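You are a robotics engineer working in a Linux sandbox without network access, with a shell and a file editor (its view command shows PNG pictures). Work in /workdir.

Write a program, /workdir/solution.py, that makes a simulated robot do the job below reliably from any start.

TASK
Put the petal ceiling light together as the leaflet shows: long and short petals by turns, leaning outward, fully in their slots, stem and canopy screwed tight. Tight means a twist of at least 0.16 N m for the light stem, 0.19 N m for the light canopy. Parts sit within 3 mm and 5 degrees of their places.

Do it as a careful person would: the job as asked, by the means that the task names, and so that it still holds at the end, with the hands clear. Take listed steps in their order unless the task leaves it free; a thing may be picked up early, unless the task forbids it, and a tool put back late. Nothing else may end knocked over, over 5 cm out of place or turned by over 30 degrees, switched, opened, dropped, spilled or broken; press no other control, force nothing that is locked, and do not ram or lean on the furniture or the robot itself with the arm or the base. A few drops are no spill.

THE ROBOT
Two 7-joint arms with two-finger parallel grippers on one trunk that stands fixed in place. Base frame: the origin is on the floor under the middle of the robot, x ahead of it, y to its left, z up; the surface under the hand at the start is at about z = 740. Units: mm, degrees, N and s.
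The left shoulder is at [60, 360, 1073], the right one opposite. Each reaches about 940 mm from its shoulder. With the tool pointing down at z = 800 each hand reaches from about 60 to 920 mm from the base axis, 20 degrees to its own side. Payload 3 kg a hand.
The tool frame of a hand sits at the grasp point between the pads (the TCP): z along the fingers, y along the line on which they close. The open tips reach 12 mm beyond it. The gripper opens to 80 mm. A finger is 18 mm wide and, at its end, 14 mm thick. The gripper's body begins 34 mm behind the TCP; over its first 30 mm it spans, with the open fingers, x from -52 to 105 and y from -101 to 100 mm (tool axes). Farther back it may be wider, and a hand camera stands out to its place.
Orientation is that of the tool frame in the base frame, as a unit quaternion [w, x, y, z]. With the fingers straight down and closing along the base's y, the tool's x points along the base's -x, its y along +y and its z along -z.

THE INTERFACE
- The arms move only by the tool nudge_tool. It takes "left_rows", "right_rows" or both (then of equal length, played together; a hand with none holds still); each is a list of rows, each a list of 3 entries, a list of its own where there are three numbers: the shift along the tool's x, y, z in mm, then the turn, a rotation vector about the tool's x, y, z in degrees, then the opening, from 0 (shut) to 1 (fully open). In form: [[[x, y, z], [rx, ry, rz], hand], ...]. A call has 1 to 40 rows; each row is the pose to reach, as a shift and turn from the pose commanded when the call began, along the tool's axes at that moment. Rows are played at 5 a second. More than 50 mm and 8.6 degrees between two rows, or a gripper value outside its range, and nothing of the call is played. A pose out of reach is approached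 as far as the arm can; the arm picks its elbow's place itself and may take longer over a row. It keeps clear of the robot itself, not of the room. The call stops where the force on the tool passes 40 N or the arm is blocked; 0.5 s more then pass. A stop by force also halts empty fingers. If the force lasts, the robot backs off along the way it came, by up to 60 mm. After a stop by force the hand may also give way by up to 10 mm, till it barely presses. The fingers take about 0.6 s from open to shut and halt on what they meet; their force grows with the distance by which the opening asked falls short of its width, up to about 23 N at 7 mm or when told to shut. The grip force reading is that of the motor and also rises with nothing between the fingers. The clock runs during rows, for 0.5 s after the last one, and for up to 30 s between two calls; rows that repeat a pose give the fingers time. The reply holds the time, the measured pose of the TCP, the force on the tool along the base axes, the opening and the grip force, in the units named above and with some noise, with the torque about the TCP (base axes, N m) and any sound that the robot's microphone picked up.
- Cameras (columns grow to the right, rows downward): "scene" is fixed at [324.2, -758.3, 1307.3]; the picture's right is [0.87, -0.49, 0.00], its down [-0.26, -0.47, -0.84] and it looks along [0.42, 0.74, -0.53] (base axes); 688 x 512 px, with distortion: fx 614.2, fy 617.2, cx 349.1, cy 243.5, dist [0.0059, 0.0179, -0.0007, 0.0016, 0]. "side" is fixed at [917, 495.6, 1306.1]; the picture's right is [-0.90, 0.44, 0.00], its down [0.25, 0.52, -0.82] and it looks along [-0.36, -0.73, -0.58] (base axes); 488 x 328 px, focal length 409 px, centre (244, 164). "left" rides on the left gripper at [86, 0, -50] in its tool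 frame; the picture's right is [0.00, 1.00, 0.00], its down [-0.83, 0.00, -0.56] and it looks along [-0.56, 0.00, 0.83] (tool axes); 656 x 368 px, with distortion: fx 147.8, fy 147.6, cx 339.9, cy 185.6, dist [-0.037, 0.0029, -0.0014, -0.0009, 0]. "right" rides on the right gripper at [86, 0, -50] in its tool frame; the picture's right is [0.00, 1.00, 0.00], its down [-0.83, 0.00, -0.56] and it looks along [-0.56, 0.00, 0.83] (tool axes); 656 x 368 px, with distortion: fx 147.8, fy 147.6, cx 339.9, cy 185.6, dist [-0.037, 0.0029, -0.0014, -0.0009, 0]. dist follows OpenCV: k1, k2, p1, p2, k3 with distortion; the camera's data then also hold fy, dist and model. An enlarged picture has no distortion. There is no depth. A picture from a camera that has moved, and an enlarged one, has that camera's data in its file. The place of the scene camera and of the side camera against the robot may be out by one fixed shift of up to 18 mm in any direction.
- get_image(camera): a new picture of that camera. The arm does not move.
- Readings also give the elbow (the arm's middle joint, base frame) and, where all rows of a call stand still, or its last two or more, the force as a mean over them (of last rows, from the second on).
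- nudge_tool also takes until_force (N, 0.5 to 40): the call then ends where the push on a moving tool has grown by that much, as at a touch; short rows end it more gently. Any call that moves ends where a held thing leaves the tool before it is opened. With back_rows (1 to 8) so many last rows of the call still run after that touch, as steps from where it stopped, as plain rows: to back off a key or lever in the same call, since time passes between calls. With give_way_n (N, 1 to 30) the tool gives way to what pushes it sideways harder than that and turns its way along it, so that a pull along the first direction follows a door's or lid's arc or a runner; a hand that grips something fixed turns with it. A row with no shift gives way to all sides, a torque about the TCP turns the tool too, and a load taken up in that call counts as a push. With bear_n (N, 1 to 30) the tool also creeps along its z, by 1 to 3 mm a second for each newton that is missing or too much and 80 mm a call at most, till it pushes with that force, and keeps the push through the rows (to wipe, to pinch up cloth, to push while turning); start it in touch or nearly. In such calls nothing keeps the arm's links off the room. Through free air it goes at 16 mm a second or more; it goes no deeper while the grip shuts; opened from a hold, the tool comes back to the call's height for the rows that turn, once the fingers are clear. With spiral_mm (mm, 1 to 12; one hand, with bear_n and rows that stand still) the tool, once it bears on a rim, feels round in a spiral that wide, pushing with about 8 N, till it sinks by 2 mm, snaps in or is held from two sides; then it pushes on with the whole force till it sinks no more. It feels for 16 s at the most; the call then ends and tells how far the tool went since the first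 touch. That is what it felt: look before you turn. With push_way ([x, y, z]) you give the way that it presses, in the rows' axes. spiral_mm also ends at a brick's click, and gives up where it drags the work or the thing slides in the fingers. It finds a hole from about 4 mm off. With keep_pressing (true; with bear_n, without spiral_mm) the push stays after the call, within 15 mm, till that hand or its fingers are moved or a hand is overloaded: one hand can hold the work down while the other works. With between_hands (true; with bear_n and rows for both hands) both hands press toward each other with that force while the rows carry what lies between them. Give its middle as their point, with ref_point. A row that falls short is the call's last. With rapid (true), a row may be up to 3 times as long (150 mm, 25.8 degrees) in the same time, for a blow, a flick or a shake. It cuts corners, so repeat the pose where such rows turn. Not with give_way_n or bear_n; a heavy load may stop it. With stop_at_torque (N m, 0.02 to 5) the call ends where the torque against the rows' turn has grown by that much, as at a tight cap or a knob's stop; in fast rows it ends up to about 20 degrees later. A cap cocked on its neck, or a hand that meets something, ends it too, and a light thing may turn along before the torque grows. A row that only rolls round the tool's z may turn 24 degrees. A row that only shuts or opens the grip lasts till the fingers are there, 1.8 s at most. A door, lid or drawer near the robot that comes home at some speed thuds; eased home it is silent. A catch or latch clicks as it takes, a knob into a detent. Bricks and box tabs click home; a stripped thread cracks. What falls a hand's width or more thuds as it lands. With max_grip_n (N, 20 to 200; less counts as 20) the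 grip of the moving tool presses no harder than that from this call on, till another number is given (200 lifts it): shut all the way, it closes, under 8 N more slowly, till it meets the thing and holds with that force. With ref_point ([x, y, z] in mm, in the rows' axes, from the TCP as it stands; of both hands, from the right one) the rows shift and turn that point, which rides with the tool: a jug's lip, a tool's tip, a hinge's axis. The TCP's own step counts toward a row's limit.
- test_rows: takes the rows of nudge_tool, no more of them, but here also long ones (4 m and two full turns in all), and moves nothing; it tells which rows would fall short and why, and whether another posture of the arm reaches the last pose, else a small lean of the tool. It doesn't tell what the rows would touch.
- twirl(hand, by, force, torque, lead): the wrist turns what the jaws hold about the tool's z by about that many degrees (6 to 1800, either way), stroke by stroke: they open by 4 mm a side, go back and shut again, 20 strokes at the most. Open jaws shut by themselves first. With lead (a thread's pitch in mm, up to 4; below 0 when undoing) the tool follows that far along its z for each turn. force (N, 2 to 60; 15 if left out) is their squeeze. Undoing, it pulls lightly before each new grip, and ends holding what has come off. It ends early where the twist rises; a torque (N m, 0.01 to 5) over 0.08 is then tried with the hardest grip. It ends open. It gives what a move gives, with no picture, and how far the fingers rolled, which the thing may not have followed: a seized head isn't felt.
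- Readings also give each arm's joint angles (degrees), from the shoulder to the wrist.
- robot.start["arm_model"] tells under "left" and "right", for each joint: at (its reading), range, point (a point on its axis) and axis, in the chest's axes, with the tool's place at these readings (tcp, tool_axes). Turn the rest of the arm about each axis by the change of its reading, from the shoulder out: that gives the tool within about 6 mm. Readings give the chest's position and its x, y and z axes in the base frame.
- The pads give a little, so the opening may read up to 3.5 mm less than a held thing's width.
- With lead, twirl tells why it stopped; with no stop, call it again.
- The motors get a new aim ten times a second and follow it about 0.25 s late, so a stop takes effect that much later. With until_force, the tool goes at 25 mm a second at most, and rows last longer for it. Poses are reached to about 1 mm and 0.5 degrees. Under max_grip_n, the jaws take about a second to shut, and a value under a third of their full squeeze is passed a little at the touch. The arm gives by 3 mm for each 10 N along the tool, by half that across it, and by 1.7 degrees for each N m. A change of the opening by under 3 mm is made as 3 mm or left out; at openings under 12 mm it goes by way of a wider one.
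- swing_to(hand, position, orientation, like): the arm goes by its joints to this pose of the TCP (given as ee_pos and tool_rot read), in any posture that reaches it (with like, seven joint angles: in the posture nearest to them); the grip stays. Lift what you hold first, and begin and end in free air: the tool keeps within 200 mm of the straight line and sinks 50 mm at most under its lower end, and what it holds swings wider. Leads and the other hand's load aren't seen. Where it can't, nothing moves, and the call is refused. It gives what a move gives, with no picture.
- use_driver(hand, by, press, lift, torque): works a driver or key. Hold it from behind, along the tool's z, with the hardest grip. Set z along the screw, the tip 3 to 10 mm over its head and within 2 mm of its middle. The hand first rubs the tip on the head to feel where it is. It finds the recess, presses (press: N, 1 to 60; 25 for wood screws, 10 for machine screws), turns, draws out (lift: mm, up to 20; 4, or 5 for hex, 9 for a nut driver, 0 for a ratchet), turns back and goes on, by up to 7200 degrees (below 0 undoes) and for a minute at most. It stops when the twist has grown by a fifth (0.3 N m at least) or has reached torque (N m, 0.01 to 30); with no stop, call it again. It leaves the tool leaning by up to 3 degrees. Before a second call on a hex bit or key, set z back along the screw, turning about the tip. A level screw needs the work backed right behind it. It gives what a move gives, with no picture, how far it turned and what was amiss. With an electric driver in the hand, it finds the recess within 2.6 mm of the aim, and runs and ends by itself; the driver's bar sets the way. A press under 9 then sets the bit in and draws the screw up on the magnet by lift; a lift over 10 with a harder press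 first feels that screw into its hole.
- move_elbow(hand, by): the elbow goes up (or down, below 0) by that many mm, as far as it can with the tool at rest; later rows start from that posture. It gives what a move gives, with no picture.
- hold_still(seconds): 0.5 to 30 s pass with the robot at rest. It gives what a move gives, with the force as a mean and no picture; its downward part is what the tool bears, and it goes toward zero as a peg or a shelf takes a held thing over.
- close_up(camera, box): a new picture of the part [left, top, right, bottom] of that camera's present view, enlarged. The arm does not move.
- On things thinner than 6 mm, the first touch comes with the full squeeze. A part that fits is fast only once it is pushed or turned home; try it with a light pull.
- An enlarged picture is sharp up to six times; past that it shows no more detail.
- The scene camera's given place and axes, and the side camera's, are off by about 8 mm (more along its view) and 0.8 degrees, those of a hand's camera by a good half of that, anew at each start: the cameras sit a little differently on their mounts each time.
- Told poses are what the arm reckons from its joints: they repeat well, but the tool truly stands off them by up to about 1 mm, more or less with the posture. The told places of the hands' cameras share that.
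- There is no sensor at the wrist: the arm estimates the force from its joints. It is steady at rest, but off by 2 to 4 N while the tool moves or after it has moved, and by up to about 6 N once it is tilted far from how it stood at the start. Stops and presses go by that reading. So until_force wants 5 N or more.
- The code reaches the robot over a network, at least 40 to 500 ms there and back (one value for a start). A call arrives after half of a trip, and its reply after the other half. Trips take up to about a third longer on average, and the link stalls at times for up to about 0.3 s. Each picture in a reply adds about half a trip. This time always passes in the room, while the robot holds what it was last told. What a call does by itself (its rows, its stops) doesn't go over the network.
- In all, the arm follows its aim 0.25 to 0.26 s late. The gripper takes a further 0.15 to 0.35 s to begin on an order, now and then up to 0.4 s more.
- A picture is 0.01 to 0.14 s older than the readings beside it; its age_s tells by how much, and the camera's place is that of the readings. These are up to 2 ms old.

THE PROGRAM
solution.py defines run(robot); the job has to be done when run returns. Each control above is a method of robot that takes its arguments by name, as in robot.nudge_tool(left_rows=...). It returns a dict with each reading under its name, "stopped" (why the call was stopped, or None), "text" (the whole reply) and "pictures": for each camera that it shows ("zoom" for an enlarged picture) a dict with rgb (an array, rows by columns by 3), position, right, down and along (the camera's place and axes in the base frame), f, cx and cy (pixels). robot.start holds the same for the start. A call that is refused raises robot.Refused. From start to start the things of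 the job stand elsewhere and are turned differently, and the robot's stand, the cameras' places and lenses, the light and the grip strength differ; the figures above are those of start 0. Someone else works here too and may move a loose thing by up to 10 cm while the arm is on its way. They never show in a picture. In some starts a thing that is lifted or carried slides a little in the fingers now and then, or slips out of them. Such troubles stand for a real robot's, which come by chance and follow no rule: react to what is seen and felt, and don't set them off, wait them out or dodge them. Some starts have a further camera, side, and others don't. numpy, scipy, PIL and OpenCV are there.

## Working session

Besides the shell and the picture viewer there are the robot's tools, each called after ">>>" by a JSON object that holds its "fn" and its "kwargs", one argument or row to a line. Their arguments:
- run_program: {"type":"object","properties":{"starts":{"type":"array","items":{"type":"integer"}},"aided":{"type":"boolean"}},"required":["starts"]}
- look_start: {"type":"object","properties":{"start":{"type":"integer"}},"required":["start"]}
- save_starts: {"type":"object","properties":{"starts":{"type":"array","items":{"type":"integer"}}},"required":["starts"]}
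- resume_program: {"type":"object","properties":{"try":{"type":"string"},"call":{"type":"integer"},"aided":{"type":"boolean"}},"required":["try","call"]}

Start 0 reads:
time: 0.0
left_ee_pos: [576.6, 204.2, 1036.5]
left_tool_rot: [0.0, 0.001, 1.0, 0.0]
left_contact_force: [0.0, 0.0, 0.0]
left_torque: [0.0, 0.0, 0.0]
left_finger_gap: 79.9
left_grip_force: 0.0
left_joint angles: [11.7, 0.7, 5.1, 122.9, -0.1, 56.4, 16.8]
left_elbow: [143.1, 335.0, 1387.9]
right_ee_pos: [431.7, -281.5, 986.9]
right_tool_rot: [0.0, -0.001, 1.0, 0.0]
right_contact_force: [0.0, 0.0, 0.0]
right_torque: [0.0, 0.0, 0.0]
right_finger_gap: 79.9
right_grip_force: 0.1
right_joint angles: [6.3, -22.6, 5.9, 155.7, 3.1, 46.9, 9.5]
right_elbow: [14.0, -357.1, 1395.9]
chest position: [-0.0, -0.2, 1073.1]
chest axes: [[1.0, 0.0004, 0.0], [-0.0004, 1.0, 0.0], [0.0, 0.0, 1.0]]
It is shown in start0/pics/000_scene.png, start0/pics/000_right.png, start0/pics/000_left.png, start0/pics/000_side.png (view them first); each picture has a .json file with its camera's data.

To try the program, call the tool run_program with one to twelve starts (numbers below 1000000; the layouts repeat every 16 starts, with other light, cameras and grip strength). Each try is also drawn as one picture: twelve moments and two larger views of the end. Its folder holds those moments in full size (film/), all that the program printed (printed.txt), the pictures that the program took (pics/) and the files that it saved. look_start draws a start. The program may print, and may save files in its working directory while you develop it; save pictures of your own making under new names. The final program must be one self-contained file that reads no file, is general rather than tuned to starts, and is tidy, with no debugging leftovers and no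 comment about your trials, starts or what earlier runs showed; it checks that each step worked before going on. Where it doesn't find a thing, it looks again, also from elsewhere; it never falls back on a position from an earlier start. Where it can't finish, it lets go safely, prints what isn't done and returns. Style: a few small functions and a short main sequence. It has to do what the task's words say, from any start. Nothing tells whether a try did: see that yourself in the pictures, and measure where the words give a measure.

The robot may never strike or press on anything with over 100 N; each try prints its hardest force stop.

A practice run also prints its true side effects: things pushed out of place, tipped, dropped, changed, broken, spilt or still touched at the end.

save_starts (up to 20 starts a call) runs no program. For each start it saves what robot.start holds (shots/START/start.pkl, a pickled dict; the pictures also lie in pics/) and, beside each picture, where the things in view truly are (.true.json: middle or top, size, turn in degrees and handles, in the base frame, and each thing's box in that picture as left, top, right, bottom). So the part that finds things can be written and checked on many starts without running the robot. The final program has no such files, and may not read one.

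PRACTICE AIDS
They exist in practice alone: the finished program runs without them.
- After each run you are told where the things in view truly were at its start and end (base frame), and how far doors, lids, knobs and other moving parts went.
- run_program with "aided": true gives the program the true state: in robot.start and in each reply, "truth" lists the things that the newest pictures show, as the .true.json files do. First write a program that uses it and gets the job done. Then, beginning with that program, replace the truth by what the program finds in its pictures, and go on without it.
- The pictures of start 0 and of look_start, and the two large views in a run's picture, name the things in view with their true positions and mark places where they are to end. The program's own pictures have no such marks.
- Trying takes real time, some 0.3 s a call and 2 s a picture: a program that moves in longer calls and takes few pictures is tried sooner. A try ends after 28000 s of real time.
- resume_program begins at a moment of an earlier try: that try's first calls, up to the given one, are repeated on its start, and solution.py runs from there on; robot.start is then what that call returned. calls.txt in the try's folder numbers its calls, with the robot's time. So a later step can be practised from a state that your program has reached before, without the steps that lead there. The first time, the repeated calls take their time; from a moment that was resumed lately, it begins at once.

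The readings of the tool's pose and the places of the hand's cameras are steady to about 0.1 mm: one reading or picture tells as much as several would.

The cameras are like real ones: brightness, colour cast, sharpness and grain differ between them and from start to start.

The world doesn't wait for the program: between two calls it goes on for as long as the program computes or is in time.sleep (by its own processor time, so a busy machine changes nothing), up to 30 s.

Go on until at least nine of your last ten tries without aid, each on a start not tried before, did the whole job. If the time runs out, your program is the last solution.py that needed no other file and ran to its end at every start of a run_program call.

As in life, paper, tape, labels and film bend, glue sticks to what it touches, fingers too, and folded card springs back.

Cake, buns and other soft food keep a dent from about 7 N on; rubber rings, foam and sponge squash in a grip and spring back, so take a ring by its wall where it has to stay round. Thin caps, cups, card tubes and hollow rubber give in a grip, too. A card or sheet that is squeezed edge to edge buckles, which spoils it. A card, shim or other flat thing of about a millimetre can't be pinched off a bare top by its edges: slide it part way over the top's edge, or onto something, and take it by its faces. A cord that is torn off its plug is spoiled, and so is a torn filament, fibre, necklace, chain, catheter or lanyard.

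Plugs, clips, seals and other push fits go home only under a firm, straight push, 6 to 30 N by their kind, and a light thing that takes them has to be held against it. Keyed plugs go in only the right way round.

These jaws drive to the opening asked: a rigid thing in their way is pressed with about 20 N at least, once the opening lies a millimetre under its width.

```bash
cd /workdir; ls -laR . | head -50; nproc; free -g; python3 -V
```

```text
.:
total 16
drwxr-xr-x  4 agent agent 4096 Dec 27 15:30 .
drwxr-xr-x 22 root  root  4096 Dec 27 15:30 ..
drwxr-xr-x  2 agent agent 4096 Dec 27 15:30 pics
drwxr-xr-x  3 agent agent 4096 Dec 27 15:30 start0

./pics:
total 8
drwxr-xr-x 2 agent agent 4096 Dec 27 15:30 .
drwxr-xr-x 4 agent agent 4096 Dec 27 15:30 ..

./start0:
total 12
drwxr-xr-x 3 agent agent 4096 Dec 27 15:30 .
drwxr-xr-x 4 agent agent 4096 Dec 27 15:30 ..
drwxr-xr-x 2 agent agent 4096 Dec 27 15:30 pics

./start0/pics:
total 1544
drwxr-xr-x 2 agent agent   4096 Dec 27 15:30 .
drwxr-xr-x 3 agent agent   4096 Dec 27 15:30 ..
-rw-r--r-- 1 agent agent    273 Jan  1  1970 000_left.json
-rw-r--r-- 1 agent agent 366058 Jan  1  1970 000_left.png
-rw-r--r-- 1 agent agent    267 Jan  1  1970 000_right.json
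-rw-r--r-- 1 agent agent 340318 Jan  1  1970 000_right.png
-rw-r--r-- 1 agent agent    272 Jan  1  1970 000_scene.json
-rw-r--r-- 1 agent agent 535234 Jan  1  1970 000_scene.png
-rw-r--r-- 1 agent agent    194 Jan  1  1970 000_side.json
-rw-r--r-- 1 agent agent 304039 Jan  1  1970 000_side.png
2
               total        used        free      shared  buff/cache   available
Mem:               3           0           3           0           0           3
Swap:              0           0           0
Python 3.13.15
```

View /workdir/start0/pics/000_scene.png

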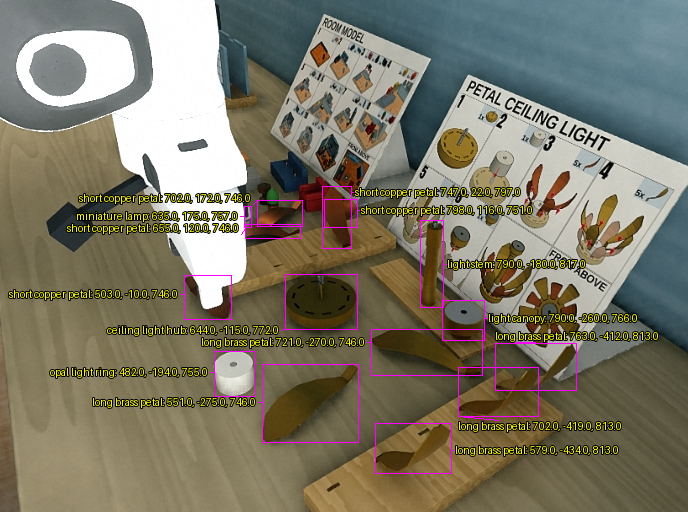

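View /workdir/start0/pics/000_right.png

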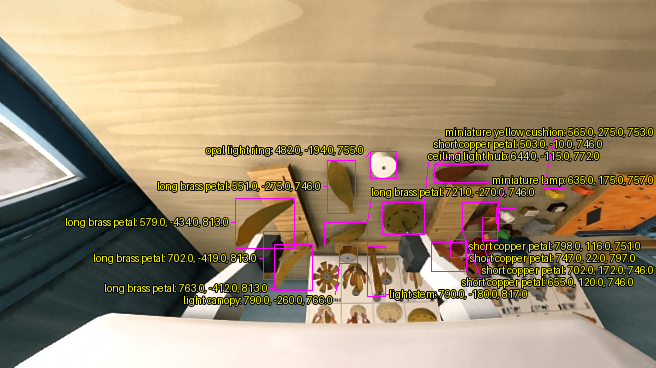

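View /workdir/start0/pics/000_left.png

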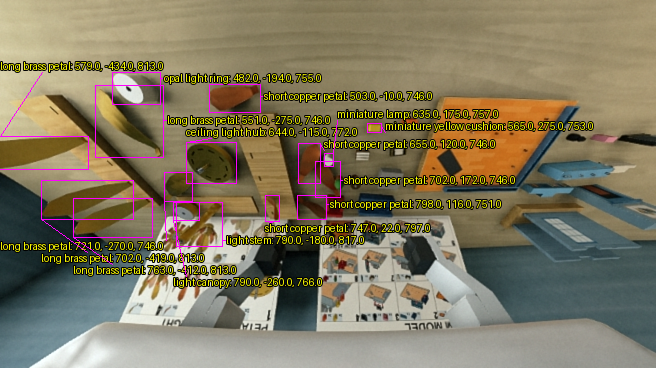

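View /workdir/start0/pics/000_side.png

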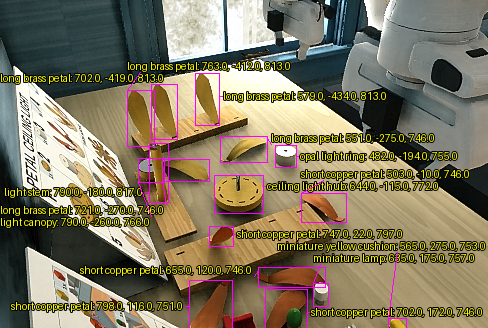

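>>> {"fn": "save_starts", "kwargs": {
  "starts": [0,1,2,3,4,5,6,7,8,9,10,11,12,13,14,15]
}}

```text
shots/0: start.pkl, pics/000_scene.true.json, pics/000_right.true.json, pics/000_left.true.json, pics/000_side.true.json
shots/1: start.pkl, pics/000_scene.true.json, pics/000_right.true.json, pics/000_left.true.json, pics/000_side.true.json
shots/2: start.pkl, pics/000_scene.true.json, pics/000_right.true.json, pics/000_left.true.json, pics/000_side.true.json
shots/3: start.pkl, pics/000_scene.true.json, pics/000_right.true.json, pics/000_left.true.json, pics/000_side.true.json
shots/4: start.pkl, pics/000_scene.true.json, pics/000_right.true.json, pics/000_left.true.json, pics/000_side.true.json
shots/5: start.pkl, pics/000_scene.true.json, pics/000_right.true.json, pics/000_left.true.json, pics/000_side.true.json
shots/6: start.pkl, pics/000_scene.true.json, pics/000_right.true.json, pics/000_left.true.json, pics/000_side.true.json
shots/7: start.pkl, pics/000_scene.true.json, pics/000_right.true.json, pics/000_left.true.json, pics/000_side.true.json
shots/8: start.pkl, pics/000_scene.true.json, pics/000_right.true.json, pics/000_left.true.json, pics/000_side.true.json
shots/9: start.pkl, pics/000_scene.true.json, pics/000_right.true.json, pics/000_left.true.json, pics/000_side.true.json
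shots/10: start.pkl, pics/000_scene.true.json, pics/000_right.true.json, pics/000_left.true.json, pics/000_side.true.json
shots/11: start.pkl, pics/000_scene.true.json, pics/000_right.true.json, pics/000_left.true.json, pics/000_side.true.json
shots/12: start.pkl, pics/000_scene.true.json, pics/000_right.true.json, pics/000_left.true.json, pics/000_side.true.json
shots/13: start.pkl, pics/000_scene.true.json, pics/000_right.true.json, pics/000_left.true.json, pics/000_side.true.json
shots/14: start.pkl, pics/000_scene.true.json, pics/000_right.true.json, pics/000_left.true.json, pics/000_side.true.json
shots/15: start.pkl, pics/000_scene.true.json, pics/000_right.true.json, pics/000_left.true.json, pics/000_side.true.json
```

```bash
cd /workdir; cat start0/pics/*.json; ls -R shots | head -40; pip list 2>/dev/null
```

```text
{"position": [490.4, 204.5, 1087.1], "right": [0.0018, 1.0, 0.0008], "down": [0.8275, -0.0019, 0.5614], "along": [0.5614, -0.0003, -0.8275], "f": 147.8, "cx": 339.9, "cy": 185.6, "fy": 147.6, "dist": [-0.037, 0.0029, -0.0014, -0.0009, 0], "model": "radial", "age_s": 0.116}{"position": [344.4, -282.1, 1037.2], "right": [-0.0005, 1.0, 0.0007], "down": [0.8271, 0.0, 0.562], "along": [0.562, 0.0008, -0.8271], "f": 147.8, "cx": 339.9, "cy": 185.6, "fy": 147.6, "dist": [-0.037, 0.0029, -0.0014, -0.0009, 0], "model": "radial", "age_s": 0.13}{"position": [324.2, -758.3, 1307.3], "right": [0.871, -0.4914, 0.0], "down": [-0.2627, -0.4657, -0.845], "along": [0.4152, 0.736, -0.5347], "f": 614.2, "cx": 349.1, "cy": 243.5, "fy": 617.2, "dist": [0.0059, 0.0179, -0.0007, 0.0016, 0], "model": "radial", "age_s": 0.122}{"position": [917.0, 495.6, 1306.1], "right": [-0.898, 0.4399, 0.0], "down": [0.2539, 0.5182, -0.8167], "along": [-0.3593, -0.7334, -0.577], "f": 409.3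, "cx": 244.0, "cy": 164.0, "age_s": 0.126}shots:
0
1
10
11
12
13
14
15
2
3
4
5
6
7
8
9

shots/0:
pics
start.pkl

shots/0/pics:
000_left.json
000_left.png
000_left.true.json
000_right.json
000_right.png
000_right.true.json
000_scene.json
000_scene.png
000_scene.true.json
000_side.json
000_side.png
000_side.true.json

shots/1:
pics
start.pkl
```

```bash
cd /workdir; cat shots/0/pics/000_scene.true.json; echo; python3 -c "
import pickle,numpy as np
d=pickle.load(open('shots/0/start.pkl','rb'))
for k,v in d.items():
    if k=='pictures':
        for c,p in v.items(): print(c,{a:(b.shape if a=='rgb' else b) for a,b in p.items()})
    else: print(k,':',v)
import scipy,cv2,PIL;print(scipy.__version__,cv2.__version__,PIL.__version__,np.__version__)
"; python3 -c "import matplotlib"; python3 -c "import numba"; which gcc
```

```text
{"time_s": 0.0, "things": [{"name": "ceiling light hub", "centre": [644.0, -115.0, 772.0], "size": [104.0, 104.0, 64.0], "yaw": 76.0, "tilt": 0, "foot_top_z": [740.0, 804.0], "box": [285, 274, 357, 329]}, {"name": "long brass petal", "centre": [551.0, -275.0, 746.0], "size": [71.0, 48.0, 138.0], "yaw": -162.0, "tilt": 120, "foot_top_z": [681.0, 812.0], "box": [262, 364, 358, 442]}, {"name": "long brass petal", "centre": [579.0, -434.0, 813.0], "size": [71.0, 48.0, 138.0], "yaw": -83.0, "tilt": 3, "foot_top_z": [742.0, 884.0], "box": [375, 423, 451, 473]}, {"name": "long brass petal", "centre": [721.0, -270.0, 746.0], "size": [71.0, 48.0, 138.0], "yaw": 125.0, "tilt": 120, "foot_top_z": [681.0, 812.0], "box": [371, 329, 482, 375]}, {"name": "long brass petal", "centre": [702.0, -419.0, 813.0], "size": [71.0, 48.0, 138.0], "yaw": -83.0, "tilt": 3, "foot_top_z": [742.0, 884.0], "box": [458, 367, 538, 416]}, {"name": "long brass petal", "centre": [763.0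, -412.0, 813.0], "size": [71.0, 48.0, 138.0], "yaw": -83.0, "tilt": 3, "foot_top_z": [742.0, 884.0], "box": [495, 343, 576, 390]}, {"name": "short copper petal", "centre": [798.0, 116.0, 751.0], "size": [52.0, 39.0, 104.0], "yaw": 39.0, "tilt": 63, "foot_top_z": [704.0, 798.0], "box": [324, 199, 357, 227]}, {"name": "short copper petal", "centre": [747.0, 22.0, 797.0], "size": [52.0, 39.0, 104.0], "yaw": 90.0, "tilt": 3, "foot_top_z": [743.0, 850.0], "box": [322, 186, 351, 248]}, {"name": "short copper petal", "centre": [702.0, 172.0, 746.0], "size": [52.0, 39.0, 104.0], "yaw": -155.0, "tilt": 120, "foot_top_z": [698.0, 795.0], "box": [257, 200, 302, 226]}, {"name": "short copper petal", "centre": [655.0, 120.0, 746.0], "size": [52.0, 39.0, 104.0], "yaw": 151.0, "tilt": 120, "foot_top_z": [698.0, 795.0], "box": [245, 224, 300, 238]}, {"name": "short copper petal", "centre": [503.0, -10.0, 746.0], "size": [52.0, 39.0, 104.0], "yaw": -78.0, "tilt": 120, "foot_top_z": [698.0, 795.0], "box": [184, 275, 231, 319]}, {"name": "opal light ring", "centre": [482.0, -194.0, 755.0], "size": [48.0, 48.0, 30.0], "yaw": 76.0, "tilt": 0, "foot_top_z": [740.0, 770.0], "box": [214, 351, 254, 396]}, {"name": "light stem", "centre": [790.0, -180.0, 817.0], "size": [22.0, 22.0, 138.0], "yaw": 90.0, "tilt": 0, "foot_top_z": [748.0, 886.0], "box": [420, 220, 443, 307]}, {"name": "light canopy", "centre": [790.0, -260.0, 766.0], "size": [56.0, 56.0, 36.0], "yaw": 90.0, "tilt": 0, "foot_top_z": [748.0, 784.0], "box": [442, 300, 484, 340]}, {"name": "miniature lamp", "centre": [635.0, 175.0, 757.0], "size": [23.0, 23.0, 35.0], "yaw": -94.0, "tilt": 0, "foot_top_z": [740.0, 775.0], "box": [244, 206, 251, 227]}, {"name": "miniature yellow cushion", "centre": [565.0, 275.0, 753.0], "size": [27.0, 15.0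, 27.0], "yaw": -91.0, "tilt": 0, "foot_top_z": [740.0, 767.0]}]}
stopped : None
text : time: 0.0
left_ee_pos: [576.6, 204.2, 1036.5]
left_tool_rot: [0.0, 0.001, 1.0, 0.0]
left_contact_force: [0.0, 0.0, 0.0]
left_torque: [0.0, 0.0, 0.0]
left_finger_gap: 79.9
left_grip_force: 0.0
left_joint angles: [11.7, 0.7, 5.1, 122.9, -0.1, 56.4, 16.8]
left_elbow: [143.1, 335.0, 1387.9]
right_ee_pos: [431.7, -281.5, 986.9]
right_tool_rot: [0.0, -0.001, 1.0, 0.0]
right_contact_force: [0.0, 0.0, 0.0]
right_torque: [0.0, 0.0, 0.0]
right_finger_gap: 79.9
right_grip_force: 0.1
right_joint angles: [6.3, -22.6, 5.9, 155.7, 3.1, 46.9, 9.5]
right_elbow: [14.0, -357.1, 1395.9]
chest position: [-0.0, -0.2, 1073.1]
chest axes: [[1.0, 0.0004, 0.0], [-0.0004, 1.0, 0.0], [0.0, 0.0, 1.0]]
time : 0.0
left_ee_pos : [576.6, 204.2, 1036.5]
left_tool_rot : [0.0, 0.001, 1.0, 0.0]
left_contact_force : [0.0, 0.0, 0.0]
left_torque : [0.0, 0.0, 0.0]
left_finger_gap : 79.9
left_grip_force : 0.0
left_joint angles : [11.7, 0.7, 5.1, 122.9, -0.1, 56.4, 16.8]
left_elbow : [143.1, 335.0, 1387.9]
right_ee_pos : [431.7, -281.5, 986.9]
right_tool_rot : [0.0, -0.001, 1.0, 0.0]
right_contact_force : [0.0, 0.0, 0.0]
right_torque : [0.0, 0.0, 0.0]
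right_finger_gap : 79.9
right_grip_force : 0.1
right_joint angles : [6.3, -22.6, 5.9, 155.7, 3.1, 46.9, 9.5]
right_elbow : [14.0, -357.1, 1395.9]
chest position : [-0.0, -0.2, 1073.1]
chest axes : [[1.0, 0.0004, 0.0], [-0.0004, 1.0, 0.0], [0.0, 0.0, 1.0]]
scene {'position': array([ 324.2, -758.3, 1307.3]), 'right': array([ 0.871 , -0.4914,  0.    ]), 'down': array([-0.2627, -0.4657, -0.845 ]), 'along': array([ 0.4152,  0.736 , -0.5347]), 'f': 614.2, 'cx': 349.1, 'cy': 243.5, 'fy': 617.2, 'dist': array([ 0.0059,  0.0179, -0.0007,  0.0016,  0.    ]), 'model': 'radial', 'age_s': 0.122, 'rgb': (512, 688, 3)}
right {'position': array([ 344.4, -282.1, 1037.2]), 'right': array([-5.e-04,  1.e+00,  7.e-04]), 'down': array([0.8271, 0.    , 0.562 ]), 'along': array([ 5.620e-01,  8.000e-04, -8.271e-01]), 'f': 147.8, 'cx': 339.9, 'cy': 185.6, 'fy': 147.6, 'dist': array([-0.037 ,  0.0029, -0.0014, -0.0009,  0.    ]), 'model': 'radial', 'age_s': 0.13, 'rgb': (368, 656, 3)}
left {'position': array([ 490.4,  204.5, 1087.1]), 'right': array([1.8e-03, 1.0e+00, 8.0e-04]), 'down': array([ 0.8275, -0.0019,  0.5614]), 'along': array([ 5.614e-01, -3.000e-04, -8.275e-01]), 'f': 147.8, 'cx': 339.9, 'cy': 185.6, 'fy': 147.6, 'dist': array([-0.037 ,  0.0029, -0.0014, -0.0009,  0.    ]), 'model': 'radial', 'age_s': 0.116, 'rgb': (368, 656, 3)}
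side {'position': array([ 917. ,  495.6, 1306.1]), 'right': array([-0.898 ,  0.4399,  0.    ]), 'down': array([ 0.2539,  0.5182, -0.8167]), 'along': array([-0.3593, -0.7334, -0.577 ]), 'f': 409.3, 'cx': 244.0, 'cy': 164.0, 'age_s': 0.126, 'rgb': (328, 488, 3)}
arm_model : {'left': {'at': [11.72, 0.73, 5.09, 122.94, -0.1, 56.38, 16.75], 'range': [[-164.0, 164.0], [-99.0, 99.0], [-164.0, 164.0], [6.0, 174.0], [-164.0, 164.0], [-33.0, 179.0], [-209.0, 119.0]], 'point': [[60.0, 360.0, 0.0], [60.0, 360.0, 0.0], [64.0, 359.2, 316.0], [142.9, 335.3, 314.9], [492.6, 229.5, 170.7], [492.6, 229.5, 170.7], [576.7, 204.0, 63.6]], 'axis': [[0.0, 0.0, -1.0], [0.2032, 0.9791, 0.0], [-0.0125, 0.0026, -0.9999], [0.2893, 0.9572, -0.0011], [-0.7964, 0.2414, 0.5544], [0.2902, 0.957, 0.0003], [0.0007, -0.0005, 1.0]], 'slides': [False, False, False, False, False, False, False], 'tcp': [576.6, 204.0, -36.4], 'tool_axes': [[-1.0, 0.0021, 0.0007], [0.0021, 1.0, 0.0005], [-0.0007, 0.0005, -1.0]]}, 'right': {'at': [6.27, -22.65, 5.85, 155.68, 3.09, 46.88, 9.53], 'range': [[-164.0, 164.0], [-99.0, 99.0], [-164.0, 164.0], [6.0, 174.0], [-164.0, 164.0], [-33.0, 179.0], [-209.0, 119.0]], 'point': [[60.0, -360.0, 0.0], [60.0, -360.0, 0.0], [-61.0, -373.3, 291.6], [13.4, -356.7, 323.2], [344.7, -296.3, 121.0], [344.7, -296.3, 121.0], [431.5, -281.7, 14.0]], 'axis': [[0.0, 0.0, 1.0], [-0.1092, 0.994, 0.0], [-0.3828, -0.0421, 0.9229], [-0.2022, 0.9786, -0.0393], [0.72, 0.1214, -0.6833], [-0.1662, 0.9861, 0.0], [0.0003, 0.0001, -1.0]], 'slides': [False, False, False, False, False, False, False], 'tcp': [431.5, -281.7, -86.0], 'tool_axes': [[-1.0, -0.0006, -0.0003], [-0.0006, 1.0, 0.0001], [0.0003, 0.0001, -1.0]]}}
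1.16.1 4.12.0 12.3.0 2.3.5Traceback (most recent call last):
  File "<string>", line 1, in <module>
    import matplotlib
ModuleNotFoundError: No module named 'matplotlib'
Traceback (most recent call last):
  File "<string>", line 1, in <module>
    import numba
ModuleNotFoundError: No module named 'numba'
which: no gcc in (/usr/local/sbin:/usr/local/bin:/usr/sbin:/usr/bin:/sbin:/bin)
```

```bash
cd /workdir; mkdir -p v; python3 -c "
import cv2,numpy as np
for k in range(4):
    im=[cv2.imread(f'shots/{4*k+i}/pics/000_scene.png') for i in range(4)]
    print([x.shape for x in im])
    im=[cv2.resize(x,(860,640),interpolation=cv2.INTER_CUBIC) for x in im]
    cv2.imwrite(f'v/sc{k}.png',np.vstack([np.hstack(im[:2]),np.hstack(im[2:])]))
"
```

```text
[(512, 688, 3), (512, 688, 3), (512, 688, 3), (512, 688, 3)]
[(512, 688, 3), (512, 688, 3), (512, 688, 3), (512, 688, 3)]
[(512, 688, 3), (512, 688, 3), (512, 688, 3), (512, 688, 3)]
[(512, 688, 3), (512, 688, 3), (512, 688, 3), (512, 688, 3)]
```

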